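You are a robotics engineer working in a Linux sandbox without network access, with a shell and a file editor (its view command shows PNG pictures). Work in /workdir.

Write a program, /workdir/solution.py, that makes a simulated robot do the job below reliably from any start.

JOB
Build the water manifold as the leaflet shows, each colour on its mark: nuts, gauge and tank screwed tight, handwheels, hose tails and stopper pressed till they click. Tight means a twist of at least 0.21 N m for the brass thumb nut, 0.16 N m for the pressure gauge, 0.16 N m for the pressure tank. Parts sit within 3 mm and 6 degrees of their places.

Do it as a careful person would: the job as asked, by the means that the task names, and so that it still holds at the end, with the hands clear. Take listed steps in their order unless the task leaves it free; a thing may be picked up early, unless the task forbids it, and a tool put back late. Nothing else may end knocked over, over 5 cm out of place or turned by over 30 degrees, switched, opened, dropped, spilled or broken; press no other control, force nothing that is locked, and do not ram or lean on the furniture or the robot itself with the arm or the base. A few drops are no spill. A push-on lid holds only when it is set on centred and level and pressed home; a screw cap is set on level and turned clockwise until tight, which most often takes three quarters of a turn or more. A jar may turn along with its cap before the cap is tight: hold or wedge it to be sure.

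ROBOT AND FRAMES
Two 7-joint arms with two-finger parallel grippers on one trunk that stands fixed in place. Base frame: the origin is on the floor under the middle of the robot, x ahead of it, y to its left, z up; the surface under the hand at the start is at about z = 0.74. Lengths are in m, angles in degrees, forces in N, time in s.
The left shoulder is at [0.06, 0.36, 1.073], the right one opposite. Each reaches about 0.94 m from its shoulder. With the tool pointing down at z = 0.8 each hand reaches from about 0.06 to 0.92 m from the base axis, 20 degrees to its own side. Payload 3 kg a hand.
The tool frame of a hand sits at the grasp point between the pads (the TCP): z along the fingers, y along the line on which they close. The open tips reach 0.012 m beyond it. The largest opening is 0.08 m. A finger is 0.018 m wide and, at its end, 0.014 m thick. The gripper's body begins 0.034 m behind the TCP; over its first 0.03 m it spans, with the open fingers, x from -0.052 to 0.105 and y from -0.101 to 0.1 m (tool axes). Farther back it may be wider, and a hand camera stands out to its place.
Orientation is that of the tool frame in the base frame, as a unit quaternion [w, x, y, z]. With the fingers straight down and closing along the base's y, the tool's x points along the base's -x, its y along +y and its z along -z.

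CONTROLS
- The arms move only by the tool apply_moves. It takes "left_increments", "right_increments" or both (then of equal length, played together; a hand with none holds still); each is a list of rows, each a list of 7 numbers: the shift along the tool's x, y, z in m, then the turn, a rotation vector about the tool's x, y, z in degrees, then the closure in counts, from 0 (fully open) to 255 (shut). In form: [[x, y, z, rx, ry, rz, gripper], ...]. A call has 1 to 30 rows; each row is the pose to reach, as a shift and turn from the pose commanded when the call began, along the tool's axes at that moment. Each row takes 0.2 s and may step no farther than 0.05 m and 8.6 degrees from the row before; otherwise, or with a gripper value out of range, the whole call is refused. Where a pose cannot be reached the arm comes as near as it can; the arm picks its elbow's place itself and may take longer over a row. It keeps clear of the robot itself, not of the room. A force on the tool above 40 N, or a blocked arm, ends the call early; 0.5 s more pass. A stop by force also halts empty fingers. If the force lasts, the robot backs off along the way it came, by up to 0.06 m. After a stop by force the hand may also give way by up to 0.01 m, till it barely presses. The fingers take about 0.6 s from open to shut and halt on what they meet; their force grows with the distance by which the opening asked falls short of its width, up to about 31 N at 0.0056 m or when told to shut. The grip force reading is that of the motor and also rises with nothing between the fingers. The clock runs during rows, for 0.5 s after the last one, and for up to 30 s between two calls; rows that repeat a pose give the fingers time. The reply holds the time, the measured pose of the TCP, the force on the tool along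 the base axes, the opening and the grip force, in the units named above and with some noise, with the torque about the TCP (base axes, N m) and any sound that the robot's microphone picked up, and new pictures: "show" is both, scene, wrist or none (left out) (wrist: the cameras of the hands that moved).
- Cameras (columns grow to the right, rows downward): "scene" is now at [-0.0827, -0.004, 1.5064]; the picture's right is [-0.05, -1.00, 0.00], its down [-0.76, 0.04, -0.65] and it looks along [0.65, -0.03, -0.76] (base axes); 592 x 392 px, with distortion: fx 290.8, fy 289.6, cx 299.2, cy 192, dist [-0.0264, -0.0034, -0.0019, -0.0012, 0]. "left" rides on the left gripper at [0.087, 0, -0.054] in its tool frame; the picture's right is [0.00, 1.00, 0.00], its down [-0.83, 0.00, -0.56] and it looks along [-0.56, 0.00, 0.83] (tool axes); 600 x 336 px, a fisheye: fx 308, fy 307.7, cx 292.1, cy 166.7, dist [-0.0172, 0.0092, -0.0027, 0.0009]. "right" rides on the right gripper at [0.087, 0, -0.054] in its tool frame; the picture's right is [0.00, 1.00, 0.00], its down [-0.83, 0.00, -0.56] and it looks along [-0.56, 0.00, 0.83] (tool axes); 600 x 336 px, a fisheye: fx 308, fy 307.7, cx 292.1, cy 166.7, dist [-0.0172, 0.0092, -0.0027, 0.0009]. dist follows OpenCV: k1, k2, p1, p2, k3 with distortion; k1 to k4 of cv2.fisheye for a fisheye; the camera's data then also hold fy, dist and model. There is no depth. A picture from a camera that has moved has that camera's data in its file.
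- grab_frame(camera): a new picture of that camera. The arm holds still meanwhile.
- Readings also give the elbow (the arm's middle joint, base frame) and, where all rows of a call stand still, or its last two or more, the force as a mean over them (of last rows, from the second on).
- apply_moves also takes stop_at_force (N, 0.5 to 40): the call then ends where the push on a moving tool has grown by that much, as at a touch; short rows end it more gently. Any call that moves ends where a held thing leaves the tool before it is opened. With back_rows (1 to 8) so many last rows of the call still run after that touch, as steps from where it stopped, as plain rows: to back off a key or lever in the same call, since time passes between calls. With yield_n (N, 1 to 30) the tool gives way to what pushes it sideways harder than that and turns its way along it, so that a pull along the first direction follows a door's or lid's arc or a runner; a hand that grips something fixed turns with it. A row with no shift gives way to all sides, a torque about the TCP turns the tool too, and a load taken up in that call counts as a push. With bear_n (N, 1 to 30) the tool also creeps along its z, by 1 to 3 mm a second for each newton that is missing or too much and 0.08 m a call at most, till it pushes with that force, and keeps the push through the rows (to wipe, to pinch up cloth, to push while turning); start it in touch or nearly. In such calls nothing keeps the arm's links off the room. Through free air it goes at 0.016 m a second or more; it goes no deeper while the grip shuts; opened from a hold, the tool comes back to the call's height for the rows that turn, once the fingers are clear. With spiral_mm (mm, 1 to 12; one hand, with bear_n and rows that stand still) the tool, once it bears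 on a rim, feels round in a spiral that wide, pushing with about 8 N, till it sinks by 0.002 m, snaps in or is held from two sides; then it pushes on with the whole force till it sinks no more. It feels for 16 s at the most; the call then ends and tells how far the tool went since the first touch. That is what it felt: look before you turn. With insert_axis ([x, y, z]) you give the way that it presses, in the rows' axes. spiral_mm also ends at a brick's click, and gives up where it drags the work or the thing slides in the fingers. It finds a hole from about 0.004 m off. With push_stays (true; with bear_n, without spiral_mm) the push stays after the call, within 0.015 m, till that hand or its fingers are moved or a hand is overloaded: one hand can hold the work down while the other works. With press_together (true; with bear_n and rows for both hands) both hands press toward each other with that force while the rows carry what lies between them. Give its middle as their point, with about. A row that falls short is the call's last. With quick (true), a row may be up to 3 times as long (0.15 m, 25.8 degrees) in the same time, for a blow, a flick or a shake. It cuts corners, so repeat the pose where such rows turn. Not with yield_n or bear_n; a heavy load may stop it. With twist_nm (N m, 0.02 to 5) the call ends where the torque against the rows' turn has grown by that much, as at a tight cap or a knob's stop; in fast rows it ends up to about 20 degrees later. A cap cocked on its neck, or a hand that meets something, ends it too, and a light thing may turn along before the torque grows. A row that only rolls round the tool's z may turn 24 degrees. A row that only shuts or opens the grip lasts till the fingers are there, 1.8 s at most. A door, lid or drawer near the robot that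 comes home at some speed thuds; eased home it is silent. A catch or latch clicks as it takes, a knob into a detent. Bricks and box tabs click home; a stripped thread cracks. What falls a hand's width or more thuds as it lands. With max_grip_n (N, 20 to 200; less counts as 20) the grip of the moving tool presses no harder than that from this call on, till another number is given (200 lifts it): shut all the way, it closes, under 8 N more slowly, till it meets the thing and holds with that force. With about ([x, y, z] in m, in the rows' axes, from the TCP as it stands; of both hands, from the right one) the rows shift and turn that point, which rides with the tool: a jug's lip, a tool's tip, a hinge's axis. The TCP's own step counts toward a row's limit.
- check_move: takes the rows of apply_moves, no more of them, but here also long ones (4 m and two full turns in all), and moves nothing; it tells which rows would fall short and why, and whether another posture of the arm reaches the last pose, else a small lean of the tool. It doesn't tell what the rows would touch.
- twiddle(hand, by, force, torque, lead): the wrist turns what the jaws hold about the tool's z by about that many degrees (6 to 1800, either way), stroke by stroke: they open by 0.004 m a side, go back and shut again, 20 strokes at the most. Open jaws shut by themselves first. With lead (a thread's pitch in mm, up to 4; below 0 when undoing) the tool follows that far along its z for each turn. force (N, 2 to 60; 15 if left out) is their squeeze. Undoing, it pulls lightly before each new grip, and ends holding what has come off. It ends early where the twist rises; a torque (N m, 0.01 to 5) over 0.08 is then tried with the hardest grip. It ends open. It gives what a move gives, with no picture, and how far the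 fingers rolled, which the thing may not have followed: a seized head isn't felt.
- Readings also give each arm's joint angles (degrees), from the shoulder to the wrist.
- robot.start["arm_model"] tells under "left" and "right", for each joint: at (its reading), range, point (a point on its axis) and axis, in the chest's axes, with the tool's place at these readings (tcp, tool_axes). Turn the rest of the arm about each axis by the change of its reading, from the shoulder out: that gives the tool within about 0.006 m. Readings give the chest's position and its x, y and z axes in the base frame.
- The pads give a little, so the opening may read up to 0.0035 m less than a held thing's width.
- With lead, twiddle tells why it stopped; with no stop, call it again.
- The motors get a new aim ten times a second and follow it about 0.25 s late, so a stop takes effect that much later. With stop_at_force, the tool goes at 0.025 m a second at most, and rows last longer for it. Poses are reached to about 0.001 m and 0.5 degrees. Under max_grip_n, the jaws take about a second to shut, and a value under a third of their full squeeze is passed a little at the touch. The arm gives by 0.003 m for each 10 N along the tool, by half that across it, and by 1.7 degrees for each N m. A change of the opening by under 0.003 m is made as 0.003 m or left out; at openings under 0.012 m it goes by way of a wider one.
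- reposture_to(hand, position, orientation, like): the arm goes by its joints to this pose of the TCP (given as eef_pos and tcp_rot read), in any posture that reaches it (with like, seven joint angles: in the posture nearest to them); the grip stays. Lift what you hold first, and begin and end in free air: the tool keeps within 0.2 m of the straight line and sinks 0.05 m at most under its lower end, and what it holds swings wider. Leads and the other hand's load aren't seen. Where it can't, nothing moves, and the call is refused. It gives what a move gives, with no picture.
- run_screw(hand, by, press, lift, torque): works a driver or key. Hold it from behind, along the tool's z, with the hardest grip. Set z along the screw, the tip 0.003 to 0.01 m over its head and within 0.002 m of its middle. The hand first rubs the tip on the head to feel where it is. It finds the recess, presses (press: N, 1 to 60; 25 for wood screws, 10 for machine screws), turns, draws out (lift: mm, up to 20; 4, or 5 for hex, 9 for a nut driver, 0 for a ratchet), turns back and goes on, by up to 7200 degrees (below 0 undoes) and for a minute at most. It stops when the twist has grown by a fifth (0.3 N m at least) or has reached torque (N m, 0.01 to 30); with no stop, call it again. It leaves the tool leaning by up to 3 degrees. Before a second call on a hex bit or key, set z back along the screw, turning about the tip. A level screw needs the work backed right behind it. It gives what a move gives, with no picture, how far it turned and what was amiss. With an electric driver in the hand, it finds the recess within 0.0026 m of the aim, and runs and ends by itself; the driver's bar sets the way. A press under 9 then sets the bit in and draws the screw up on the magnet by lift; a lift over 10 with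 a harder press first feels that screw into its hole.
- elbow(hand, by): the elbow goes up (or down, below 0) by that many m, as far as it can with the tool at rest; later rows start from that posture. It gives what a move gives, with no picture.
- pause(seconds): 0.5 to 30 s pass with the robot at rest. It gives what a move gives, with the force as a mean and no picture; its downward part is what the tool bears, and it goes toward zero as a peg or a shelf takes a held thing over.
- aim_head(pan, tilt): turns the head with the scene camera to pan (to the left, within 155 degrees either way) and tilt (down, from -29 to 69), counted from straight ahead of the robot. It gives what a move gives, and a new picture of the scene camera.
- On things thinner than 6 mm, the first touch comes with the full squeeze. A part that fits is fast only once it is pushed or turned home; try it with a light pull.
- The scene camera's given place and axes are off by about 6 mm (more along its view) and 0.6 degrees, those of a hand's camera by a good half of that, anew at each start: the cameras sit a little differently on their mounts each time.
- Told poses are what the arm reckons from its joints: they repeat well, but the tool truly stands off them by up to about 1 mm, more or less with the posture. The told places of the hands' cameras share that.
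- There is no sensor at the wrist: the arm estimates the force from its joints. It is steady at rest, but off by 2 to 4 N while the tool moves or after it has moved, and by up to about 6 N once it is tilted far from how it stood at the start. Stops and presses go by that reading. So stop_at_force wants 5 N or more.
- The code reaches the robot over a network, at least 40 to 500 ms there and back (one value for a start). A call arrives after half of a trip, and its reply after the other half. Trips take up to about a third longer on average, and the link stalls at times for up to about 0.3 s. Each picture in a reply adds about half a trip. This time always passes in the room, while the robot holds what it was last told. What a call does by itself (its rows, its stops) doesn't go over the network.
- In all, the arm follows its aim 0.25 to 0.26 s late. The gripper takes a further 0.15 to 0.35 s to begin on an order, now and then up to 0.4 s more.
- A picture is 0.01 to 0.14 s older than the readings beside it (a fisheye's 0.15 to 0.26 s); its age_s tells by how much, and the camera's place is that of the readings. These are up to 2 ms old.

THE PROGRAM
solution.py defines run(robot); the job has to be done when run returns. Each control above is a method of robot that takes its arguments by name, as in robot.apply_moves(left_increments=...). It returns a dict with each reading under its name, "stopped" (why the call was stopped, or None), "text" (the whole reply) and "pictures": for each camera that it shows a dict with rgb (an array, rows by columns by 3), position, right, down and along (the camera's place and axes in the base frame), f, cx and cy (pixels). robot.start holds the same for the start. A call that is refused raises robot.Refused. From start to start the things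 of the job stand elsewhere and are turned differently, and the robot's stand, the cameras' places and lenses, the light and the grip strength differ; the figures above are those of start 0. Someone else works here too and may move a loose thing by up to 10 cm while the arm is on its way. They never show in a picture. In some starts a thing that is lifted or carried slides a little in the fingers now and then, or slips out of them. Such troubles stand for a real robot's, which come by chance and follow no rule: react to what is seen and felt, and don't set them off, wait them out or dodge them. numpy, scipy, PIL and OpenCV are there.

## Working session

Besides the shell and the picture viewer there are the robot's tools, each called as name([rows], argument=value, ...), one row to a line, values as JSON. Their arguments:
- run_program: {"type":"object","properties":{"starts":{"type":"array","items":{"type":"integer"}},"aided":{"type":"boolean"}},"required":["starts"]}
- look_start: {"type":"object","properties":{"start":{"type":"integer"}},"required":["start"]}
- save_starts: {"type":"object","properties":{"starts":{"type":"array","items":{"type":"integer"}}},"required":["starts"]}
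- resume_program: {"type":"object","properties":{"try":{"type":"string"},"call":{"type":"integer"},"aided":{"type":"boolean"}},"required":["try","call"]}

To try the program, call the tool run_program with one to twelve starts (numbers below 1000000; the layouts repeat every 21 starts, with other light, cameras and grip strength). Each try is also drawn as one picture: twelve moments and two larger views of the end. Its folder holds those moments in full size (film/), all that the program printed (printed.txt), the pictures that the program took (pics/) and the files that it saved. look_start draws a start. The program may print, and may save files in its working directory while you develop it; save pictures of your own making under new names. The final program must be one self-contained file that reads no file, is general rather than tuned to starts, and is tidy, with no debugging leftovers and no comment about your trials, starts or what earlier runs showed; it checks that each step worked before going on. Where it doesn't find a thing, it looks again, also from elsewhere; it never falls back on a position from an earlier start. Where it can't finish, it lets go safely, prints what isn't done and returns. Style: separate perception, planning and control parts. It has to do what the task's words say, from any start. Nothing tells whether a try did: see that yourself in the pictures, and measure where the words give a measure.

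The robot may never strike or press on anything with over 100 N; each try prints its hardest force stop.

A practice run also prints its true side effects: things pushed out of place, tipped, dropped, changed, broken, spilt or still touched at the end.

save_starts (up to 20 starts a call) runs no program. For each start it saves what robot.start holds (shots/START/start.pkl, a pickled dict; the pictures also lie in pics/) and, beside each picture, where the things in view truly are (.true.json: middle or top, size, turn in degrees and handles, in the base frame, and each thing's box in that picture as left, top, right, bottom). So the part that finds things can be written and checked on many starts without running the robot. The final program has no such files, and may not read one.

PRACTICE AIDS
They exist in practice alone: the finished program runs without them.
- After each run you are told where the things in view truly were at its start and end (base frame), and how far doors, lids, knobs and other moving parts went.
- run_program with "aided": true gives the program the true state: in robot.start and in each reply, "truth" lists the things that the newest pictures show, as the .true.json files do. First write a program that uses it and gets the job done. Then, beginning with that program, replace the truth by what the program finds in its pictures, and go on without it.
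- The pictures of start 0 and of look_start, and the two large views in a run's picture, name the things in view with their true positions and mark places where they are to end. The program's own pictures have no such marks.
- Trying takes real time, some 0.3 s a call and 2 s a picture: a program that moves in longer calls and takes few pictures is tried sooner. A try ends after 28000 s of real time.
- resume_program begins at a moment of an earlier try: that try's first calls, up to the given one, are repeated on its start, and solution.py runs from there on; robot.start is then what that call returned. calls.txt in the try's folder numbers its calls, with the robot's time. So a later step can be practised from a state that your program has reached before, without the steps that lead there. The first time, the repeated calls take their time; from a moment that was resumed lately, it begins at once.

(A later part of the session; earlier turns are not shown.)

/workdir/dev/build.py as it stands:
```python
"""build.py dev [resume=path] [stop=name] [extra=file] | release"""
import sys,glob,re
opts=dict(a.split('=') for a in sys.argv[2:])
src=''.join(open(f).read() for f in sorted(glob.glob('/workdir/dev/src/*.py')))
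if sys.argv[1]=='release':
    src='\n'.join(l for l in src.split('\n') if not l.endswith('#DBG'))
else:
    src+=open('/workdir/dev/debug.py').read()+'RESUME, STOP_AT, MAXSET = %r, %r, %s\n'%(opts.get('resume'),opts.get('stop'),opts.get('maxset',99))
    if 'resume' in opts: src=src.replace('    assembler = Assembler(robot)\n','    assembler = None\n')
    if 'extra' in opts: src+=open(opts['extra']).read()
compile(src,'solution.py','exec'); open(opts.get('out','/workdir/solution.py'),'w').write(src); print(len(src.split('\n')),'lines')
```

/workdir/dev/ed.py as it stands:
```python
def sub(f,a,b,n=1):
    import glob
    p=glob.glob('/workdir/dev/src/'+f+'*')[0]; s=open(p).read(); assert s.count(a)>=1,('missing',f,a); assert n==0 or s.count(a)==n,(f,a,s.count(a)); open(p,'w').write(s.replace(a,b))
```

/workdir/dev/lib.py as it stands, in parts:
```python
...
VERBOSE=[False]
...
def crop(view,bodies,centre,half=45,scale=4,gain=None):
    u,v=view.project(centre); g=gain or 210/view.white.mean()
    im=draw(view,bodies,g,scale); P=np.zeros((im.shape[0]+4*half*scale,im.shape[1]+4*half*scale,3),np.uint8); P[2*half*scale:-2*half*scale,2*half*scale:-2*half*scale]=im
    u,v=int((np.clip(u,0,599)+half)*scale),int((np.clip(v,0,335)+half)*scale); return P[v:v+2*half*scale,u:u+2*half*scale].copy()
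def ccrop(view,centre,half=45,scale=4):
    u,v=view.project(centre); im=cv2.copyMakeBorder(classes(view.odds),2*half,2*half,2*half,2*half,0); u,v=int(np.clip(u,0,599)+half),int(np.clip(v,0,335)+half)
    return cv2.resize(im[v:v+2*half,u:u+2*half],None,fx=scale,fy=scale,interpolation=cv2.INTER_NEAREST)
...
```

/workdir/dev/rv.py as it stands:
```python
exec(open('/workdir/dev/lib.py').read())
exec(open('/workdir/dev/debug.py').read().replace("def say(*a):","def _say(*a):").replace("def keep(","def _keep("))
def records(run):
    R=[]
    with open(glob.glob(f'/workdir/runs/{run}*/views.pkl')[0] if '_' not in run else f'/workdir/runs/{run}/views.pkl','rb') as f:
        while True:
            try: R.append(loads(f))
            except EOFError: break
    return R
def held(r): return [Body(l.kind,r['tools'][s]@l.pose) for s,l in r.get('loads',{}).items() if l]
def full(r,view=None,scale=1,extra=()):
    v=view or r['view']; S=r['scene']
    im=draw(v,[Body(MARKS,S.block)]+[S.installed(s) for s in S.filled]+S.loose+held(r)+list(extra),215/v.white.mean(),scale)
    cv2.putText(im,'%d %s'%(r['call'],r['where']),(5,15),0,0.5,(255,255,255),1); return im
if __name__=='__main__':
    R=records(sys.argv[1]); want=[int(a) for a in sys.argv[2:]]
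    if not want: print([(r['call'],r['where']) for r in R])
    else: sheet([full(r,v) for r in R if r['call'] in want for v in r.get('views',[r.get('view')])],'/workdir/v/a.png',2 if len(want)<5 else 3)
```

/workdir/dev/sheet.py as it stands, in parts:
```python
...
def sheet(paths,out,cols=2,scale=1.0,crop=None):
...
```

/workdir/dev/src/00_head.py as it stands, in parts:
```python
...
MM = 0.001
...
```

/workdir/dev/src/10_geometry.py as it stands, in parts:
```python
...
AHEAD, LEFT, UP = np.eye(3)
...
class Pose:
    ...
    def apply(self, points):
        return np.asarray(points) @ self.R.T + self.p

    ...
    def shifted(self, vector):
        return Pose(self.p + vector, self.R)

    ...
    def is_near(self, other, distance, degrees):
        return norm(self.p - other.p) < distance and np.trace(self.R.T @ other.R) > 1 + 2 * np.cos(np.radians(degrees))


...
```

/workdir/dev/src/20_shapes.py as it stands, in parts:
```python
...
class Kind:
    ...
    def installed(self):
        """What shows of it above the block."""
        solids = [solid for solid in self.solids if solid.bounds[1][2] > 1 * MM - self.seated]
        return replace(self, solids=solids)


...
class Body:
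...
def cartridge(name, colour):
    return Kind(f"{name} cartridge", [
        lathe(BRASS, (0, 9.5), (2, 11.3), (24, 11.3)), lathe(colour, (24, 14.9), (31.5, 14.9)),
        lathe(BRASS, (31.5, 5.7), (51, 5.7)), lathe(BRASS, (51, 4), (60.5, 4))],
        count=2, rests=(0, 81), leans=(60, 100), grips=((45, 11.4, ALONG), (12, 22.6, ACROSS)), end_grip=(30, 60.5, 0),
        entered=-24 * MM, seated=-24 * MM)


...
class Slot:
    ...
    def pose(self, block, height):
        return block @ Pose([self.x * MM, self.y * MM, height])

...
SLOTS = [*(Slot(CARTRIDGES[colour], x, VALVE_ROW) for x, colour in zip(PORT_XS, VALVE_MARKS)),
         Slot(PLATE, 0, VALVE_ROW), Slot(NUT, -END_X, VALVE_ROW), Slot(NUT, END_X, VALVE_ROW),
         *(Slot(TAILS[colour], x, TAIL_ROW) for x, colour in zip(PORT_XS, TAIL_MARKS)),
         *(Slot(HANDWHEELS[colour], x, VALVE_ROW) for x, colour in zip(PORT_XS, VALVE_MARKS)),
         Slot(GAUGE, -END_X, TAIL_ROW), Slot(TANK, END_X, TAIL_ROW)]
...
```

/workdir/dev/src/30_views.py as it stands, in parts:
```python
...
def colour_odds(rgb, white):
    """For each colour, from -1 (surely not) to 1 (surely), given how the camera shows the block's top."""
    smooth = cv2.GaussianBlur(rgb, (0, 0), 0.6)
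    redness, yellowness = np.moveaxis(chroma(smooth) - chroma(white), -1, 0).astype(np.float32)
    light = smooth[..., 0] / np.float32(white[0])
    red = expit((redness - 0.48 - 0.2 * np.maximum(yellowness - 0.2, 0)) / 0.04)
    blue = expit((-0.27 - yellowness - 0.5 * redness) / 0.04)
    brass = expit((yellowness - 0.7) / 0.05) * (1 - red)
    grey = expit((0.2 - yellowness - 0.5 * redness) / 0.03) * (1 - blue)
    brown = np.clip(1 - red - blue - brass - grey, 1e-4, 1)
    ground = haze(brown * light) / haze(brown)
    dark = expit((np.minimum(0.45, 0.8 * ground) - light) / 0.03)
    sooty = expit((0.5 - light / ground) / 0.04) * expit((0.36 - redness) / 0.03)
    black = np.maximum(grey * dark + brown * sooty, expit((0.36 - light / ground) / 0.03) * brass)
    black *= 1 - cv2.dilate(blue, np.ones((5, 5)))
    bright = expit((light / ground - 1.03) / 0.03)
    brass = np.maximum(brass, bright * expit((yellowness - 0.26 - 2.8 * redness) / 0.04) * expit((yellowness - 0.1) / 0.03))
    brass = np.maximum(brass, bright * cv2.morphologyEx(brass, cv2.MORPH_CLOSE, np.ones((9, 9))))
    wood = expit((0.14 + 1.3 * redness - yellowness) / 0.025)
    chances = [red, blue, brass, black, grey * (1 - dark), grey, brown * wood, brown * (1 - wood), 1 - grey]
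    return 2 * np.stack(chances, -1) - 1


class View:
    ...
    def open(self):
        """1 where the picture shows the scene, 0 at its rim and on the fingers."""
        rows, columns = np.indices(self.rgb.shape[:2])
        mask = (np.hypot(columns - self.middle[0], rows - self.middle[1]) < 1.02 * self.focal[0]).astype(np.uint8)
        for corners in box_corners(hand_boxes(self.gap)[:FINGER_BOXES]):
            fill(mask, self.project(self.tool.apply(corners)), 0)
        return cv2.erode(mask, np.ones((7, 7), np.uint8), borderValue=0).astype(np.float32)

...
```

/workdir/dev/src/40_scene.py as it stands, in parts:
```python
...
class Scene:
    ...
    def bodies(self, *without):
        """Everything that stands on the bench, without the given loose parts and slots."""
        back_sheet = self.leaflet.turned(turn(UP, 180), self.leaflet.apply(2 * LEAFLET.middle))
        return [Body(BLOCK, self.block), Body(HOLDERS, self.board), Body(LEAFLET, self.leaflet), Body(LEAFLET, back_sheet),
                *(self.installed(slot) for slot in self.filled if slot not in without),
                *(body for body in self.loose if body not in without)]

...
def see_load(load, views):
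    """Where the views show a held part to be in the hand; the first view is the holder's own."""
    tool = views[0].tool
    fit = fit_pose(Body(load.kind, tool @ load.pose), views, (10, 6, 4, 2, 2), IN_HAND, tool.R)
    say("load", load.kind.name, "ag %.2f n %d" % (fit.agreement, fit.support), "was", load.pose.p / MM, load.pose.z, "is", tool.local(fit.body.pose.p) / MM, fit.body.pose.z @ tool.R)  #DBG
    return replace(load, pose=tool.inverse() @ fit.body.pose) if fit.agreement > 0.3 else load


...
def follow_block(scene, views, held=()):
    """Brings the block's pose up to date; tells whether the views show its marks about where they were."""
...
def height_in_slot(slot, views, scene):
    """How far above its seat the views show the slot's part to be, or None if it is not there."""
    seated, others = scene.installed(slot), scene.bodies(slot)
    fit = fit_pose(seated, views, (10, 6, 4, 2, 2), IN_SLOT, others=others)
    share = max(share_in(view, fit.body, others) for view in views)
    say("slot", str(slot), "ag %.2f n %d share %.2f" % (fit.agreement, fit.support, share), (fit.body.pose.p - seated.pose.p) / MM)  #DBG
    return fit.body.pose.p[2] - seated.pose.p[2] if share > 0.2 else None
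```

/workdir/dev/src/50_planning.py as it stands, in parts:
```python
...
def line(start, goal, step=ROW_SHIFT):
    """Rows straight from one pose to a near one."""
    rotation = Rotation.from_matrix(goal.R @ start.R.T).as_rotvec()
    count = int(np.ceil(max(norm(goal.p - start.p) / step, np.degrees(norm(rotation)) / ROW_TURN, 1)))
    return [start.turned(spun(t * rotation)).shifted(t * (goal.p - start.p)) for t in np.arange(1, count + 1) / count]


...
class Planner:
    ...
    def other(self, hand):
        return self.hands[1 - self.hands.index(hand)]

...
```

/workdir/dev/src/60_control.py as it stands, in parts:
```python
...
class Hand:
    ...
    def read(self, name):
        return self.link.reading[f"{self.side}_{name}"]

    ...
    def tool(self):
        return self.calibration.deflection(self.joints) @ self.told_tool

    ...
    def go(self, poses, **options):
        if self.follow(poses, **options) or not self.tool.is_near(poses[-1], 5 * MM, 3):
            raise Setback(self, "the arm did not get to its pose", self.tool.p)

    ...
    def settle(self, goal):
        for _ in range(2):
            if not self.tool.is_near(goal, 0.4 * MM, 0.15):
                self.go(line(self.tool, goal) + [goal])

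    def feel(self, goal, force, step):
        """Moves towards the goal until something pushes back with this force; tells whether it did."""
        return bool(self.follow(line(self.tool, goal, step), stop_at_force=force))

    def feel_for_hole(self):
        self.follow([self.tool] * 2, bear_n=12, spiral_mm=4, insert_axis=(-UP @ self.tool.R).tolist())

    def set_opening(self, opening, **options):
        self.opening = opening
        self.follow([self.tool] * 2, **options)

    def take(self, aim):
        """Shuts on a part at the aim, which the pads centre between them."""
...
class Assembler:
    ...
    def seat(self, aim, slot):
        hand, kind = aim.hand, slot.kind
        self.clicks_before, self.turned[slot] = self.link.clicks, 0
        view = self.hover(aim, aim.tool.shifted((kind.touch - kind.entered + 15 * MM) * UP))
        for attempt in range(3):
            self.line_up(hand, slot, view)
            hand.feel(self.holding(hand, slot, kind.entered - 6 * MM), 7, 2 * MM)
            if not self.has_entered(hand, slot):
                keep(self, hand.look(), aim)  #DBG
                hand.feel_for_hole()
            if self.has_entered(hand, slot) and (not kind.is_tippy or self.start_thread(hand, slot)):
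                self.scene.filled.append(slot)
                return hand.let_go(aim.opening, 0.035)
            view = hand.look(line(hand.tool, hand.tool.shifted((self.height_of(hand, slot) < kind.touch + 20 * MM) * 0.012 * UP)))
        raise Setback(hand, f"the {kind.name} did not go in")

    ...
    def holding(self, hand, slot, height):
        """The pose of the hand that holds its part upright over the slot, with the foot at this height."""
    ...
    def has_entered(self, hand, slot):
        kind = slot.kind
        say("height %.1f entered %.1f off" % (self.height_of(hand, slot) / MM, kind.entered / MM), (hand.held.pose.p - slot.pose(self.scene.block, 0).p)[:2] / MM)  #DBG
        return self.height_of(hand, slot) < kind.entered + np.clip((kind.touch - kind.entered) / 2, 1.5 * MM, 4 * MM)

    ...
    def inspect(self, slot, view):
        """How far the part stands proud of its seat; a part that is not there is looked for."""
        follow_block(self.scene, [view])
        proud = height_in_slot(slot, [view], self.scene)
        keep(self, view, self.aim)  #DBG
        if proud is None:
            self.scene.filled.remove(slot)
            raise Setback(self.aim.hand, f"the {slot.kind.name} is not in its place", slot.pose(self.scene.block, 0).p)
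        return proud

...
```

```bash
cd /workdir; export OMP_NUM_THREADS=1; python3 - <<'E'
exec(open('/workdir/dev/ed.py').read())
sub('30','''    wood = expit(''','''    fringe = cv2.dilate(brass * (1 - black), np.ones((5, 5))) * cv2.dilate(np.maximum(grey * (1 - dark), blue), np.ones((5, 5)))
    brass = np.maximum(brass, fringe * brown)
    wood = expit(''')
sub('40','''    seated, others = scene.installed(slot), scene.bodies(slot)
''','''    seated, others = scene.installed(slot), [scene.installed(other) for other in scene.filled if other.y != slot.y or other.x != slot.x]
''')
E
cat > /tmp/t3.py <<'E'
exec(open('/workdir/dev/rv.py').read().split("if __name__")[0])
ims=[]; VERBOSE[0]=True
for run in ('013_start1','013_start4','013_start10'):
    for r in records(run):
        S=r['scene']
        if r['where']=='finish/inspect':
            v=r['view']; b=S.installed(SLOTS[0]); h=height_in_slot(SLOTS[0],[v],S); ims+=[crop(v,[Body(b.kind,b.pose.shifted((h or 0)*UP))],b.centre,50,3),ccrop(v,b.centre,50,3)]
            print('   empty:',end=''); height_in_slot(SLOTS[1],[v],S)
        if r['where']=='seat/hover':
            v=r['view']; l=see_load([l for l in r['loads'].values() if l][0],[v]); b=Body(l.kind,v.tool@l.pose); follow_block(S,[v],[b]); c=b.pose.apply([0,0,0.018]); ims+=[crop(v,[b],c,50,3),ccrop(v,c,50,3)]
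sheet(ims,'/workdir/v/a.png',4)
E
python3 /tmp/t3.py
```

```text
load blue cartridge ag 0.67 n 41 was [ 0.12  0.   44.58] [ 0. -0. -1.] is [ 0.84  0.47 44.37] [-0.04  0.   -1.  ]
block ag 0.94 n 176 [-0.48 -0.   -0.  ] -0.03
slot blue cartridge at -78 mm along the block ag 0.32 n 30 share 0.64 [ 0.    0.01 -0.54]
   empty:slot blue cartridge at -26 mm along the block ag 0.15 n 14 share -0.42 [-0.02 -0.01 -0.52]
load blue cartridge ag 0.77 n 46 was [ 0.03  0.   44.35] [ 0. -0. -1.] is [ 1.01  0.21 44.67] [-0.03 -0.   -1.  ]
block ag 0.91 n 158 [-1.   -0.79 -0.  ] 0.01
slot blue cartridge at -78 mm along the block ag 0.36 n 35 share 0.65 [ 0.19 -0.08 -0.24]
   empty:slot blue cartridge at -26 mm along the block ag 0.15 n 14 share -0.49 [ 0.   -0.02  0.73]
load blue cartridge ag 0.75 n 46 was [-0.21  0.   44.64] [-0.  0. -1.] is [ 0.95 -0.01 44.56] [-0.03  0.   -1.  ]
block ag 0.93 n 178 [-0.95 -0.35 -0.  ] -0.0
slot blue cartridge at -78 mm along the block ag 0.38 n 35 share 0.69 [ 0.02  0.28 -0.64]
   empty:slot blue cartridge at -26 mm along the block ag 0.21 n 20 share -0.35 [-0.05  0.03 -4.08]
```

View /workdir/v/a.png

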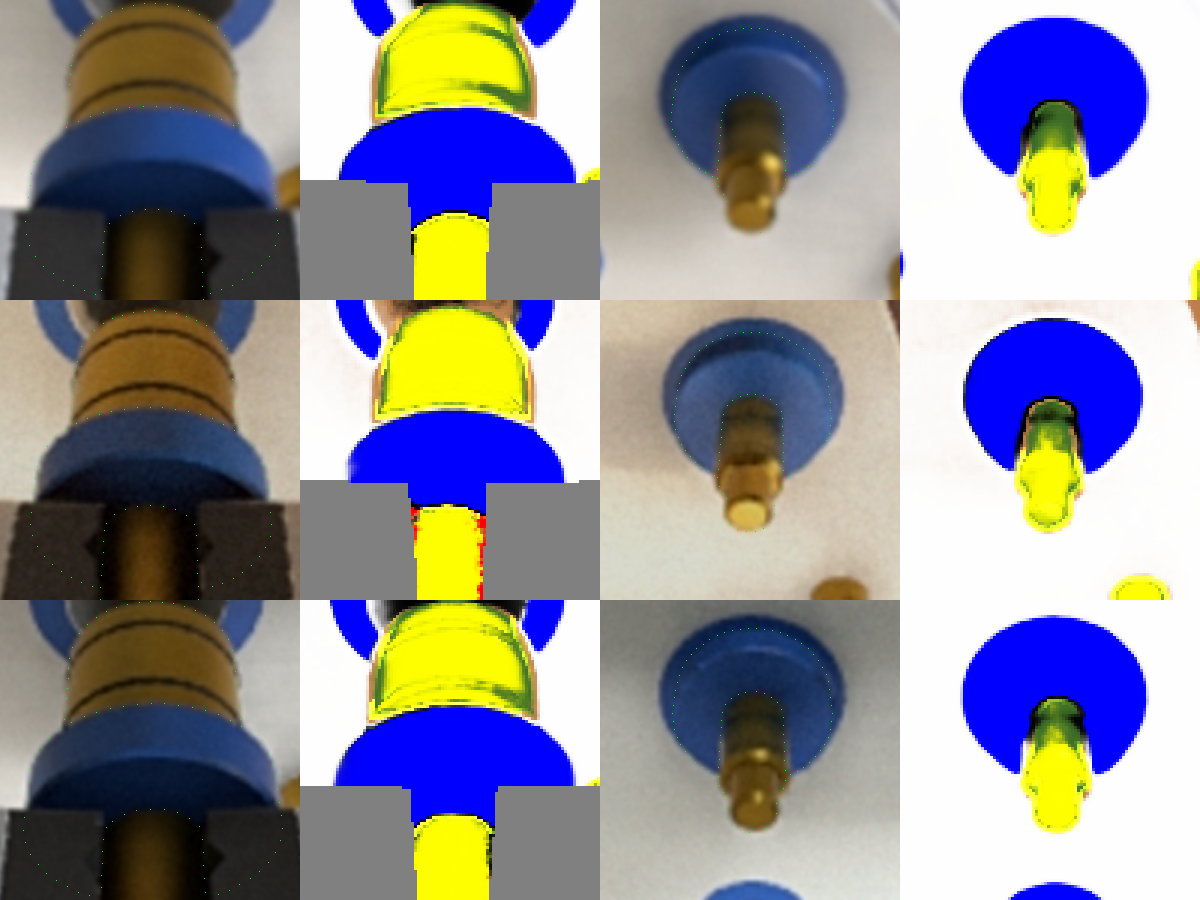

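```bash
cd /workdir; export OMP_NUM_THREADS=1; python3 - <<'E'
exec(open('/workdir/dev/ed.py').read())
sub('20','(0, 9.5), (2, 11.3), (24, 11.3)','(0, 10.5), (0.8, 11.3), (24, 11.3)')
sub('60','''        for _ in range(2):
            if not self.tool.is_near(goal, 0.4 * MM, 0.15):
                self.go(line(self.tool, goal) + [goal])
''','''        for tolerance in (MM, 0.7 * MM):
            if not self.tool.is_near(goal, tolerance, 0.7):
                self.go(line(self.tool, goal) + [goal])
''')
sub('60','''insert_axis=(-UP @ self.tool.R).tolist())
''','''insert_axis=(-UP @ self.tool.R).tolist())
        self.relax()

    def relax(self):
        """Ends whatever push the arm keeps up: a stop by force makes it hold the pose that it has."""
        self.feel(self.tool.shifted(2 * MM * UP), 0.5, 0.5 * MM)
''')
sub('60','''            hand.feel(self.holding(hand, slot, kind.entered - 6 * MM), 7, 2 * MM)
            if not self.has_entered(hand, slot):
''','''            for force in (7, 13):
                if not self.has_entered(hand, slot):
                    hand.feel(self.holding(hand, slot, kind.entered - 6 * MM), force, 2 * MM)
            if not self.has_entered(hand, slot):
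''')
sub('60','''        if proud is None:
            self.scene.filled.remove(slot)
''','''        if proud is None:
            return 0  #DBG
            self.scene.filled.remove(slot)
''')
sub('40','return fit.body.pose.p[2] - seated.pose.p[2] if share > 0.2 else None','return fit.body.pose.p[2] - seated.pose.p[2] if share > 0.1 else None')
E
python3 /tmp/t3.py | grep load; python3 dev/build.py dev maxset=3
```

```text
load blue cartridge ag 0.72 n 43 was [ 0.12  0.   44.58] [ 0. -0. -1.] is [-0.32  0.49 44.26] [-0.01  0.   -1.  ]
load blue cartridge ag 0.75 n 45 was [ 0.03  0.   44.35] [ 0. -0. -1.] is [-0.11  0.19 44.48] [ 0.  0. -1.]
load blue cartridge ag 0.75 n 45 was [-0.21  0.   44.64] [-0.  0. -1.] is [-0.17  0.   44.36] [ 0.  0. -1.]
2059 lines
```

run_program(starts=[1,4,10], aided=true)

```text
start 1: the program ran to its end; ended at 764 s after 358 calls; force stops 0; side effects: none; picture: runs/014_start1/film.png
truly, at the start (base frame, m): manifold block middle [0.578, 0.023, 0.789], turned -90.0 degrees; valve cartridge middle [0.363, -0.196, 0.77], turned -96.0 degrees; valve cartridge middle [0.567, -0.272, 0.779], turned -57.0 degrees; valve cartridge middle [0.503, 0.426, 0.779], turned 45.0 degrees; valve cartridge middle [0.578, 0.416, 0.779], turned 19.0 degrees; keeper plate middle [0.448, 0.022, 0.759], turned -90.0 degrees; valve handwheel middle [0.417, -0.164, 0.756], turned -165.0 degrees; hose tail middle [0.403, -0.261, 0.759], turned -32.0 degrees; valve handwheel middle [0.501, -0.352, 0.756], turned 128.0 degrees; hose tail middle [0.652, -0.306, 0.76], turned 77.0 degrees; valve handwheel middle [0.389, 0.147, 0.753], turned -132.0 degrees; hose tail middle [0.402, 0.318, 0.76], turned -95.0 degrees; valve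 handwheel middle [0.663, 0.434, 0.756], turned 106.0 degrees; blanking stopper middle [0.363, 0.035, 0.749], turned 134.0 degrees; brass thumb nut middle [0.43, 0.416, 0.757], turned -43.0 degrees; brass thumb nut middle [0.561, -0.382, 0.757], turned 104.0 degrees
truly, at the end (base frame, m): manifold block middle [0.577, 0.025, 0.789], turned -90.0 degrees; valve cartridge middle [0.55, 0.05, 0.805], turned -92.0 degrees; valve cartridge middle [0.55, 0.103, 0.805], turned -23.0 degrees; valve cartridge middle [0.55, -0.053, 0.805], turned -5.0 degrees; valve cartridge middle [0.55, -0.001, 0.805], turned -24.0 degrees; keeper plate middle [0.55, 0.023, 0.809], turned -90.0 degrees; valve handwheel middle [0.418, -0.163, 0.756], turned -165.0 degrees; hose tail middle [0.609, 0.051, 0.806], turned -77.0 degrees; valve handwheel middle [0.501, -0.352, 0.756], turned 128.0 degrees; hose tail middle [0.609, 0.103, 0.806], turned 174.0 degrees; valve handwheel middle [0.389, 0.148, 0.752], turned -130.0 degrees; hose tail middle [0.403, 0.318, 0.76], turned -95.0 degrees; valve handwheel middle [0.663, 0.435, 0.756], turned 106.0 degrees; blanking stopper middle [0.363, 0.035, 0.749], turned 134.0 degrees; brass thumb nut middle [0.549, 0.158, 0.82], turned -98.0 degrees; brass thumb nut middle [0.55, -0.11, 0.82], turned 116.0 degrees
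Stopped: too many setbacks (dev).
Not done: blue hose tail at -26 mm along the block; red hose tail at +26 mm along the block; blanking stopper at +78 mm along the block; blue handwheel at -78 mm along the block; blue handwheel at -26 mm along the block; red handwheel at +26 mm along the block; red handwheel at +78 mm along the block; pressure gauge at -134 mm along the block; pressure tank at +134 mm along the block.

start 4: the program ran to its end; ended at 1109 s after 450 calls; force stops 0; side effects: none; picture: runs/014_start4/film.png
truly, at the start (base frame, m): manifold block middle [0.605, -0.11, 0.789], turned -90.0 degrees; valve cartridge middle [0.793, -0.496, 0.755], turned 86.0 degrees; valve cartridge middle [0.747, -0.425, 0.779], turned 167.0 degrees; valve cartridge middle [0.522, 0.285, 0.779], turned 89.0 degrees; valve cartridge middle [0.633, 0.108, 0.779], turned -141.0 degrees; keeper plate middle [0.475, -0.11, 0.759], turned -90.0 degrees; valve handwheel middle [0.418, -0.411, 0.753], turned 44.0 degrees; hose tail middle [0.69, -0.43, 0.759], turned -168.0 degrees; valve handwheel middle [0.499, -0.45, 0.756], turned -145.0 degrees; hose tail middle [0.503, -0.306, 0.759], turned 179.0 degrees; valve handwheel middle [0.449, 0.284, 0.756], turned 72.0 degrees; hose tail middle [0.412, 0.027, 0.75], turned 87.0 degrees; valve handwheel middle [0.474, 0.089, 0.756], turned -6.0 degrees; blanking stopper middle [0.57, 0.292, 0.758], turned -176.0 degrees; brass thumb nut middle [0.625, 0.183, 0.757], turned -93.0 degrees; brass thumb nut middle [0.597, -0.491, 0.757], turned -130.0 degrees
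truly, at the end (base frame, m): manifold block middle [0.602, -0.111, 0.789], turned -90.0 degrees; valve cartridge middle [0.575, -0.085, 0.805], turned 132.0 degrees; valve cartridge middle [0.575, -0.033, 0.805], turned -157.0 degrees; valve cartridge middle [0.575, -0.188, 0.805], turned 41.0 degrees; valve cartridge middle [0.574, -0.137, 0.805], turned -173.0 degrees; keeper plate middle [0.575, -0.111, 0.809], turned -90.0 degrees; valve handwheel middle [0.575, -0.085, 0.835], turned -82.0 degrees; hose tail middle [0.634, -0.085, 0.806], turned -140.0 degrees; valve handwheel middle [0.575, -0.033, 0.835], turned -53.0 degrees; hose tail middle [0.634, -0.033, 0.806], turned -157.0 degrees; valve handwheel middle [0.449, 0.283, 0.756], turned 72.0 degrees; hose tail middle [0.634, -0.137, 0.806], turned 124.0 degrees; valve handwheel middle [0.574, -0.137, 0.836], turned -14.0 degrees; blanking stopper middle [0.634, -0.189, 0.794], turned 124.0 degrees; brass thumb nut middle [0.574, 0.023, 0.82], turned -143.0 degrees; brass thumb nut middle [0.574, -0.245, 0.82], turned -100.0 degrees
Stopped: too many setbacks (dev).
Not done: red handwheel at +26 mm along the block; red handwheel at +78 mm along the block; pressure gauge at -134 mm along the block; pressure tank at +134 mm along the block.

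start 10: the program ran to its end; ended at 1122 s after 522 calls; force stops 0; side effects: none; picture: runs/014_start10/film.png
truly, at the start (base frame, m): manifold block middle [0.555, -0.06, 0.789], turned -90.0 degrees; valve cartridge middle [0.641, -0.523, 0.755], turned -13.0 degrees; valve cartridge middle [0.413, -0.475, 0.779], turned 35.0 degrees; valve cartridge middle [0.517, 0.394, 0.756], turned -14.0 degrees; valve cartridge middle [0.584, 0.315, 0.779], turned 150.0 degrees; keeper plate middle [0.425, -0.06, 0.759], turned -90.0 degrees; valve handwheel middle [0.4, -0.257, 0.756], turned 47.0 degrees; hose tail middle [0.578, -0.345, 0.759], turned -112.0 degrees; valve handwheel middle [0.359, -0.128, 0.75], turned -8.0 degrees; hose tail middle [0.357, -0.337, 0.75], turned 173.0 degrees; valve handwheel middle [0.358, -0.008, 0.748], turned -12.0 degrees; hose tail middle [0.413, 0.32, 0.76], turned -59.0 degrees; valve handwheel middle [0.643, 0.33, 0.756], turned 156.0 degrees; blanking stopper middle [0.49, 0.198, 0.758], turned 152.0 degrees; brass thumb nut middle [0.394, 0.131, 0.757], turned 37.0 degrees; brass thumb nut middle [0.715, -0.478, 0.75], turned -48.0 degrees
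truly, at the end (base frame, m): manifold block middle [0.554, -0.06, 0.789], turned -90.0 degrees; valve cartridge middle [0.525, 0.018, 0.805], turned 97.0 degrees; valve cartridge middle [0.526, -0.138, 0.805], turned -113.0 degrees; keeper plate middle [0.526, -0.06, 0.809], turned -89.0 degrees; valve handwheel middle [0.525, 0.018, 0.835], turned 42.0 degrees; hose tail middle [0.585, 0.018, 0.806], turned -166.0 degrees; valve handwheel middle [0.526, -0.034, 0.835], turned -94.0 degrees; hose tail middle [0.586, -0.034, 0.806], turned -2.0 degrees; valve handwheel middle [0.527, -0.086, 0.835], turned -53.0 degrees; hose tail middle [0.586, -0.086, 0.806], turned 139.0 degrees; valve handwheel middle [0.526, -0.138, 0.835], turned 155.0 degrees; blanking stopper middle [0.586, -0.138, 0.794], turned -131.0 degrees; brass thumb nut middle [0.525, 0.074, 0.82], turned 31.0 degrees; brass thumb nut middle [0.527, -0.194, 0.82], turned -42.0 degrees; pressure gauge middle [0.737, 0.22, 0.765], turned -89.0 degrees; pressure tank middle [0.698, -0.075, 0.774], turned -158.0 degrees
Stopped: too many setbacks (dev).
Not done: red handwheel at +78 mm along the block; pressure gauge at -134 mm along the block; pressure tank at +134 mm along the block.
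```

```bash
cd /workdir; cut -c1-190 runs/014_start1/log.txt | tail -n +7 | grep -v "block ag 0.[89]" | sed 's/ mm along the block//' | awk 'NR>30'
```

```text
  90   159 height 3.8 entered -24.0 off [0.3  0.24]
  91   161 height -0.7 entered -24.0 off [ 0.38 -0.16]
  92   163 height -0.9 entered -24.0 off [ 0.87 -0.27]
  94   181    > apply_moves {'bear_n': 12, 'spiral_mm': 4}  ['the left tool went since the first touch: [-0.004, -0.0002, 0.0002]']
  95   182 height -0.5 entered -24.0 off [-4.66  0.77]
  96   183 load red cartridge ag 0.34 n 21 was [-0.57 -0.   45.05] [-0. -0. -1.] is [-1.8   0.88 45.92] [ 0.04 -0.01 -1.  ]
  97   184 load red cartridge ag 0.49 n 33 was [-1.8   0.88 45.92] [ 0.04 -0.01 -1.  ] is [ 4.25  2.04 45.19] [-0.09 -0.01 -1.  ]
  98   186 load red cartridge ag 0.66 n 46 was [ 4.25  2.04 45.19] [-0.09 -0.01 -1.  ] is [ 5.21  2.67 44.52] [-0.1  -0.   -0.99]
  99   187 height 4.1 entered -24.0 off [-0.28  0.16]
 100   191 height -24.6 entered -24.0 off [ 0.95 -0.45]
 100   191 height -24.6 entered -24.0 off [ 0.95 -0.45]
 100   191 height -24.6 entered -24.0 off [ 0.95 -0.45]
 101   193 aim L  (0.549 -0.001 0.848) spin -60 tilt 0 open 0 cost 0
 103   195 block ag 1.00 n 223 [ 0.16 -0.46 -0.  ] -0.06
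 103   195 slot red cartridge at +26 ag 0.28 n 26 share 0.71 [-0.1  -0.05 -1.59]
 103   195 ===== red cartridge at +78 real 328
 103   195 aim L red cartridge t0 y-115 (0.503 0.426 0.794) spin -15 tilt 0 open 27 cost 6
 105   198 confirm red cartridge ag 0.82 share 0.69 shift [-0.19 -0.06 -0.01]
 105   198 pick L red cartridge t0 y148 (0.502 0.426 0.794) spin -15 tilt 0 open 27 cost 5
 110   205 aim L  (0.550 -0.053 0.820) spin -66 tilt 0 open 25 cost 3
 112   210 load red cartridge ag 0.20 n 12 was [-0.51  0.   44.8 ] [ 0. -0. -1.] is [ 0.07  0.59 45.64] [ 0. -0. -1.]
 113   211 height 3.8 entered -24.0 off [0.33 0.46]
 114   213 height -0.4 entered -24.0 off [0.52 0.56]
 115   214 height -0.6 entered -24.0 off [ 0.97 -0.11]
 117   233    > apply_moves {'bear_n': 12, 'spiral_mm': 4}  ['the left tool went since the first touch: [-0.0006, 0.0013, 0.0001]']
 118   234 height -0.4 entered -24.0 off [0.66 2.02]
 119   235 load red cartridge ag 0.24 n 15 was [-0.51  0.   44.8 ] [ 0. -0. -1.] is [-1.25  0.72 46.56] [ 0.03 -0.   -1.  ]
 120   236 load red cartridge ag 0.31 n 19 was [-0.51  0.   44.8 ] [ 0. -0. -1.] is [-1.37  0.83 45.99] [ 0.03 -0.   -1.  ]
 122   238 height 3.1 entered -24.0 off [-0.14  0.16]
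 123   240 height -2.2 entered -24.0 off [ 0.35 -0.74]
 124   242 height -2.3 entered -24.0 off [ 0.9  -0.37]
 126   255    > apply_moves {'bear_n': 12, 'spiral_mm': 4} stopped in row 2 (left hand): it sank and bears again, or is held from two sides; the commanded pose is now the measured one ['the 
 127   256 height -19.6 entered -24.0 off [ 1.9  -5.97]
 128   257 load red cartridge ag 0.57 n 34 was [-1.37  0.83 45.99] [ 0.03 -0.   -1.  ] is [-2.07  1.56 46.06] [ 0.05 -0.01 -1.  ]
 129   258 load red cartridge ag 0.68 n 46 was [-2.07  1.56 46.06] [ 0.05 -0.01 -1.  ] is [ 3.54  2.09 45.13] [-0.07  0.   -1.  ]
 130   260 load red cartridge ag 0.68 n 47 was [ 3.54  2.09 45.13] [-0.07  0.   -1.  ] is [ 4.16  2.42 44.69] [-0.08  0.   -1.  ]
 131   261 height 4.1 entered -24.0 off [-0.21  0.14]
 132   265 height -24.1 entered -24.0 off [ 0.62 -0.29]
 132   265 height -24.1 entered -24.0 off [ 0.62 -0.29]
 132   265 height -24.1 entered -24.0 off [ 0.62 -0.29]
 133   267 aim L  (0.550 -0.053 0.847) spin -60 tilt 0 open 0 cost 2
 135   269 slot red cartridge at +78 ag 0.28 n 27 share 0.74 [ 0.11  0.05 -1.25]
 135   269 ===== keeper plate at +0 real 556
 135   269 aim L keeper plate t0 y-92 (0.447 0.024 0.768) spin -90 tilt 7 open 48 cost 11
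 137   272 confirm keeper plate ag 0.77 share 0.91 shift [-0.2   0.93 -0.04]
 137   272 pick L keeper plate t0 y-83 (0.446 0.077 0.768) spin -90 tilt 7 open 48 cost 11
 143   281 aim L  (0.549 0.077 0.817) spin -90 tilt 7 open 46 cost 7
 145   284 load keeper plate ag 0.11 n 8 was [-52.11  -0.73   9.73] [-0.    0.12 -0.99] is [-52.17  -0.84  10.56] [-0.01  0.12 -0.99]
 147   286 height 40.4 entered 8.0 off [-0.26 -0.56]
 148   288 height 29.0 entered 8.0 off [ 0.17 -0.35]
 149   290 height 24.2 entered 8.0 off [-0.76 -0.21]
 151   296    > apply_moves {'bear_n': 12, 'spiral_mm': 4} stopped in row 2 (left hand): it sank and bears again, or is held from two sides; the commanded pose is now the measured one ['the 
 152   298 height 12.0 entered 8.0 off [-2.62 -0.21]
 153   299 load keeper plate ag 0.11 n 8 was [-52.11  -0.73   9.73] [-0.    0.12 -0.99] is [-51.06  -0.5   12.24] [-0.06  0.12 -0.99]
 154   300 load keeper plate ag 0.12 n 8 was [-52.11  -0.73   9.73] [-0.    0.12 -0.99] is [-49.52  -0.7   10.08] [-0.04  0.12 -0.99]
 155   302 load keeper plate ag 0.15 n 10 was [-52.11  -0.73   9.73] [-0.    0.12 -0.99] is [-49.66  -0.82   9.66] [-0.02  0.12 -0.99]
 156   303 height 40.8 entered 8.0 off [-0.47 -0.41]
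 157   306 height 23.2 entered 8.0 off [-0.16 -0.46]
 158   307 height 23.1 entered 8.0 off [-0.98 -0.24]
 160   312    > apply_moves {'bear_n': 12, 'spiral_mm': 4} stopped in row 2 (left hand): it sank and bears again, or is held from two sides; the commanded pose is now the measured one ['the 
 161   313 height 12.1 entered 8.0 off [-1.24 -0.22]
 162   314 load keeper plate ag 0.11 n 8 was [-52.11  -0.73   9.73] [-0.    0.12 -0.99] is [-52.35  -0.56  11.76] [-0.04  0.12 -0.99]
 163   315 load keeper plate ag 0.08 n 6 was [-52.11  -0.73   9.73] [-0.    0.12 -0.99] is [-51.65  -0.9   10.49] [-0.02  0.12 -0.99]
 164   316 height 40.5 entered 8.0 off [-0.15 -0.43]
 165   319 height 23.7 entered 8.0 off [-0.62 -0.41]
 166   321 height 23.4 entered 8.0 off [-0.79 -0.51]
 168   325    > apply_moves {'bear_n': 12, 'spiral_mm': 4} stopped in row 2 (left hand): it sank and bears again, or is held from two sides; the commanded pose is now the measured one ['the 
 169   326 height 9.5 entered 8.0 off [-1.52  0.22]
 170   328 aim L  (0.550 0.025 0.824) spin -90 tilt 0 open 0 cost 3
 172   329 slot keeper plate at +0 ag 0.14 n 12 share 0.51 [ 0.2  -0.01  0.59]
 172   329 ===== thumb nut at -134 real 696
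 172   329 aim L thumb nut t0 y-76 (0.430 0.419 0.768) spin -30 tilt 0 open 45 cost 6
 174   334 confirm thumb nut ag 0.96 share 0.94 shift [ 0.1  -0.02 -0.  ]
 174   334 pick L thumb nut t0 y-34 (0.430 0.417 0.768) spin -30 tilt 0 open 45 cost 5
 179   342 aim L  (0.549 0.158 0.838) spin -59 tilt 0 open 43 cost 1
 181   345 load thumb nut ag 0.29 n 13 was [ 0.24  0.   19.26] [ 0. -0. -1.] is [ 0.3   0.37 19.29] [ 0.01  0.   -1.  ]
 181   345 block ag 1.00 n 54 [-0.9  -0.18  0.  ] -0.01
 183   347 height 34.3 entered 19.3 off [0.46 0.11]
 184   349 height 29.5 entered 19.3 off [0.44 0.1 ]
 185   350 height 29.3 entered 19.3 off [ 0.81 -0.01]
 187   356    > apply_moves {'bear_n': 12, 'spiral_mm': 4} stopped in row 2 (left hand): it sank and bears again, or is held from two sides; the commanded pose is now the measured one ['the 
 188   357 height 18.3 entered 19.3 off [-1.2  -1.78]
 189   358 aim L  (0.548 0.158 0.829) spin -90 tilt 0 open 39 cost 3
 218   454    > twiddle {'by': 180, 'force': 25, 'torque': 0.27, 'lead': 1.0499999999999998} the twist at the wrist rose to the torque asked for ['fingers rolled: 64.0', 'strokes: 3']
 219   455 ===== thumb nut at +134 real 1033
 219   455 aim R thumb nut t0 y-84 (0.561 -0.380 0.764) spin 0 tilt 0 open 45 cost 4
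 223   462 confirm thumb nut ag 0.86 share 0.91 shift [-0.06  0.1  -0.01]
 223   462 pick R thumb nut t0 y10 (0.561 -0.380 0.764) spin -0 tilt 0 open 45 cost 3
 229   471 aim R  (0.550 -0.109 0.833) spin 37 tilt 0 open 43 cost 1
 231   474 load thumb nut ag 0.70 n 30 was [-0.23  0.   14.58] [ 0. -0. -1.] is [-0.57  0.4  14.51] [ 0.01 -0.   -1.  ]
 231   474 block ag 1.00 n 38 [ 0.5  -0.18  0.  ] -0.03
 233   476 height 33.7 entered 19.3 off [ 0.48 -0.3 ]
 234   479 height 18.8 entered 19.3 off [ 0.27 -0.51]
 234   479 height 18.8 entered 19.3 off [ 0.27 -0.51]
 234   479 height 18.8 entered 19.3 off [ 0.27 -0.51]
 235   481 aim R  (0.550 -0.109 0.829) spin 90 tilt 0 open 39 cost 3
 237   483 block ag 1.00 n 46 [ 0.3  -0.28  0.  ] -0.13
 237   483 slot thumb nut at +134 ag 0.78 n 56 share 0.88 [-0.09  0.03  5.48]
 264   573    > twiddle {'by': 180, 'force': 25, 'torque': 0.27, 'lead': 1.0499999999999998} the twist at the wrist rose to the torque asked for ['fingers rolled: 64.0', 'strokes: 3']
 265   574 ===== blue hose tail at -78 real 1303
 265   574 aim R blue hose tail t91 y-13 (0.633 -0.300 0.764) spin -13 tilt 1 open 28 cost 28
 267   592 confirm blue hose tail ag 1.00 share 0.98 shift [ 0.07  0.68 -0.  ]
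 267   592 pick R blue hose tail t90 y-13 (0.633 -0.299 0.764) spin -13 tilt 0 open 28 cost 26
 273   604 aim R  (0.492 0.000 0.950) spin 90 tilt 45 open 22 cost 0
 277   612 load blue hose tail ag 0.92 n 66 was [11.84 -0.    4.42] [-1. -0. -0.] is [10.64  0.38  5.94] [-1.    0.   -0.02]
 282   622 aim L  (0.609 0.103 0.828) spin 45 tilt 0 open 26 cost 1
 286   629 load blue hose tail ag 0.75 n 33 was [ 0.38 -0.   51.23] [-0. -0. -1.] is [-0.43  0.22 51.69] [-0.01 -0.   -1.  ]
 287   630 height 3.7 entered -22.7 off [-0.12 -0.08]
 288   634 height -22.5 entered -22.7 off [0.02 0.01]
 288   634 height -22.5 entered -22.7 off [0.02 0.01]
 288   634 height -22.5 entered -22.7 off [0.02 0.01]
 289   635 aim L  (0.608 0.103 0.849) spin 50 tilt 0 open 0 cost 0
 291   637 slot blue hose tail at -78 ag 0.40 n 23 share 1.00 [ 0.13 -0.12  0.97]
 293   640 press from 0.6
 294   644    > apply_moves {'stop_at_force': 34}  ['heard: snap']
 294   644 press to -0.6 1
 295   645 SETBACK the arm did not get to its pose
 300   651 scene: pressure tank [ 765 -269  765] t91 y-21 | pressure gauge [695 325 775] t0 y114 | blue hose tail [ 403 -259  759] t90 y-123 | red hose tail [402 319 760] t90 y174 | blue han
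 300   651 aim L  (0.609 0.104 0.849) spin 10 tilt 0 open 0 cost 2
 302   654 slot blue hose tail at -78 ag 0.45 n 26 share 1.00 [-0.   -0.12 -0.54]
 304   658 press from -0.7
 305   659 ===== blue hose tail at -26 real 1460
 305   659 aim R blue hose tail t90 y-123 (0.406 -0.254 0.767) spin 57 tilt 20 open 36 cost 37
 309   676 confirm blue hose tail ag 0.89 share 0.99 shift [-0.27  0.13  0.01]
 309   676 pick R blue hose tail t91 y-122 (0.406 -0.254 0.766) spin 58 tilt 19 open 36 cost 35
 315   688 aim R  (0.492 0.000 0.950) spin -90 tilt 55 open 30 cost 9
 319   699 load blue hose tail ag 0.68 n 85 was [-26.34   0.    -1.57] [ 0.94 -0.    0.34] is [-26.21   0.31  -1.18] [ 0.94 -0.    0.34]
 323   707 aim L  (0.608 0.051 0.830) spin -168 tilt 0 open 26 cost 1
 325   711    > apply_moves {} stopped in row 9 (right hand): the arm was blocked (forearm on something outside); the commanded pose is now the measured one ['the right forearm leant on some
 325   711 SETBACK the arm did not get to its pose
 326   713    > apply_moves {} stopped in row 4 (right hand): the arm was blocked (forearm on something outside); the commanded pose is now the measured one ['the right forearm leant on some
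 328   717    > apply_moves {}  ['hardest press of base, trunk or arm so far: 65 N']
 330   720    > apply_moves {}  ['hardest press of base, trunk or arm so far: 65 N']
 332   722    > apply_moves {}  ['hardest press of base, trunk or arm so far: 65 N']
 332   722 scene: pressure tank [ 765 -269  765] t91 y-21 | pressure gauge [695 325 775] t0 y114 | red hose tail [402 319 760] t90 y174 | blue handwheel [ 501 -351  757] t0 y37 | blue handwh
 332   722 aim L  (0.611 0.053 0.830) spin -48 tilt 0 open 26 cost 2
 334   726    > apply_moves {} stopped in row 8 (right hand): the arm was blocked (forearm on something outside); the commanded pose is now the measured one ['the right forearm leant on some
 334   726 SETBACK the arm did not get to its pose
 335   727    > apply_moves {}  ['hardest press of base, trunk or arm so far: 65 N']
 337   730    > apply_moves {}  ['hardest press of base, trunk or arm so far: 65 N']
 339   732    > apply_moves {}  ['hardest press of base, trunk or arm so far: 65 N']
 339   732 scene: pressure tank [ 765 -269  765] t91 y-21 | pressure gauge [695 325 775] t0 y114 | red hose tail [402 319 760] t90 y174 | blue handwheel [ 501 -351  757] t0 y37 | blue handwh
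 339   732 aim L  (0.611 0.054 0.830) spin -63 tilt 0 open 26 cost 2
 341   735    > apply_moves {}  ['hardest press of base, trunk or arm so far: 65 N']
 343   739    > apply_moves {}  ['hardest press of base, trunk or arm so far: 65 N']
 343   739 load blue hose tail ag 0.41 n 19 was [ 0.39 -0.   54.09] [-0.  0. -1.] is [ 1.31  2.24 54.04] [-0.03 -0.02 -1.  ]
 344   740    > apply_moves {}  ['hardest press of base, trunk or arm so far: 65 N']
 344   740 height 3.8 entered -22.7 off [0.21 0.21]
 345   742    > apply_moves {'stop_at_force': 7} stopped in row 6 (left hand): the force on the tool changed by as much as was asked; the commanded pose now lies on the row's line, as far a 
 345   742 height -1.9 entered -22.7 off [0.4  0.41]
 346   743    > apply_moves {'stop_at_force': 13} stopped in row 5 (left hand): the force on the tool changed by as much as was asked; the commanded pose now lies on the row's line, as far a
 346   743 height -2.4 entered -22.7 off [0.59 0.31]
 347   744    > apply_moves {}  ['hardest press of base, trunk or arm so far: 65 N']
 348   748    > apply_moves {'bear_n': 12, 'spiral_mm': 4} stopped in row 2 (left hand): it sank and bears again, or is held from two sides; the commanded pose is now the measured one ['the 
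 349   749    > apply_moves {'stop_at_force': 0.5} stopped in row 1 (left hand): the force on the tool changed by as much as was asked; the commanded pose now lies on the row's line, as far 
 349   749 height -23.1 entered -22.7 off [ 0.28 -0.04]
 350   751    > apply_moves {}  ['hardest press of base, trunk or arm so far: 65 N']
 350   751 aim L  (0.609 0.052 0.849) spin -60 tilt 0 open 0 cost 0
 352   752    > apply_moves {}  ['hardest press of base, trunk or arm so far: 65 N']
 352   752 block ag 0.79 n 102 [-0.35  0.36 -0.  ] -0.11
 352   752 slot blue hose tail at -26 ag 0.36 n 21 share 1.00 [0.12 0.06 0.73]
 353   753    > apply_moves {}  ['hardest press of base, trunk or arm so far: 65 N']
 354   756    > apply_moves {'stop_at_force': 6} stopped in row 9 (left hand): the force on the tool changed by as much as was asked; the commanded pose now lies on the row's line, as far a 
 354   756 press from 0.5
 355   760    > apply_moves {'stop_at_force': 34}  ['heard: snap', 'hardest press of base, trunk or arm so far: 65 N']
 355   760 press to -0.7 1
 356   761    > apply_moves {}  ['hardest press of base, trunk or arm so far: 65 N']
 356   761 SETBACK the arm did not get to its pose
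 358   764    > apply_moves {}  ['hardest press of base, trunk or arm so far: 65 N']
```

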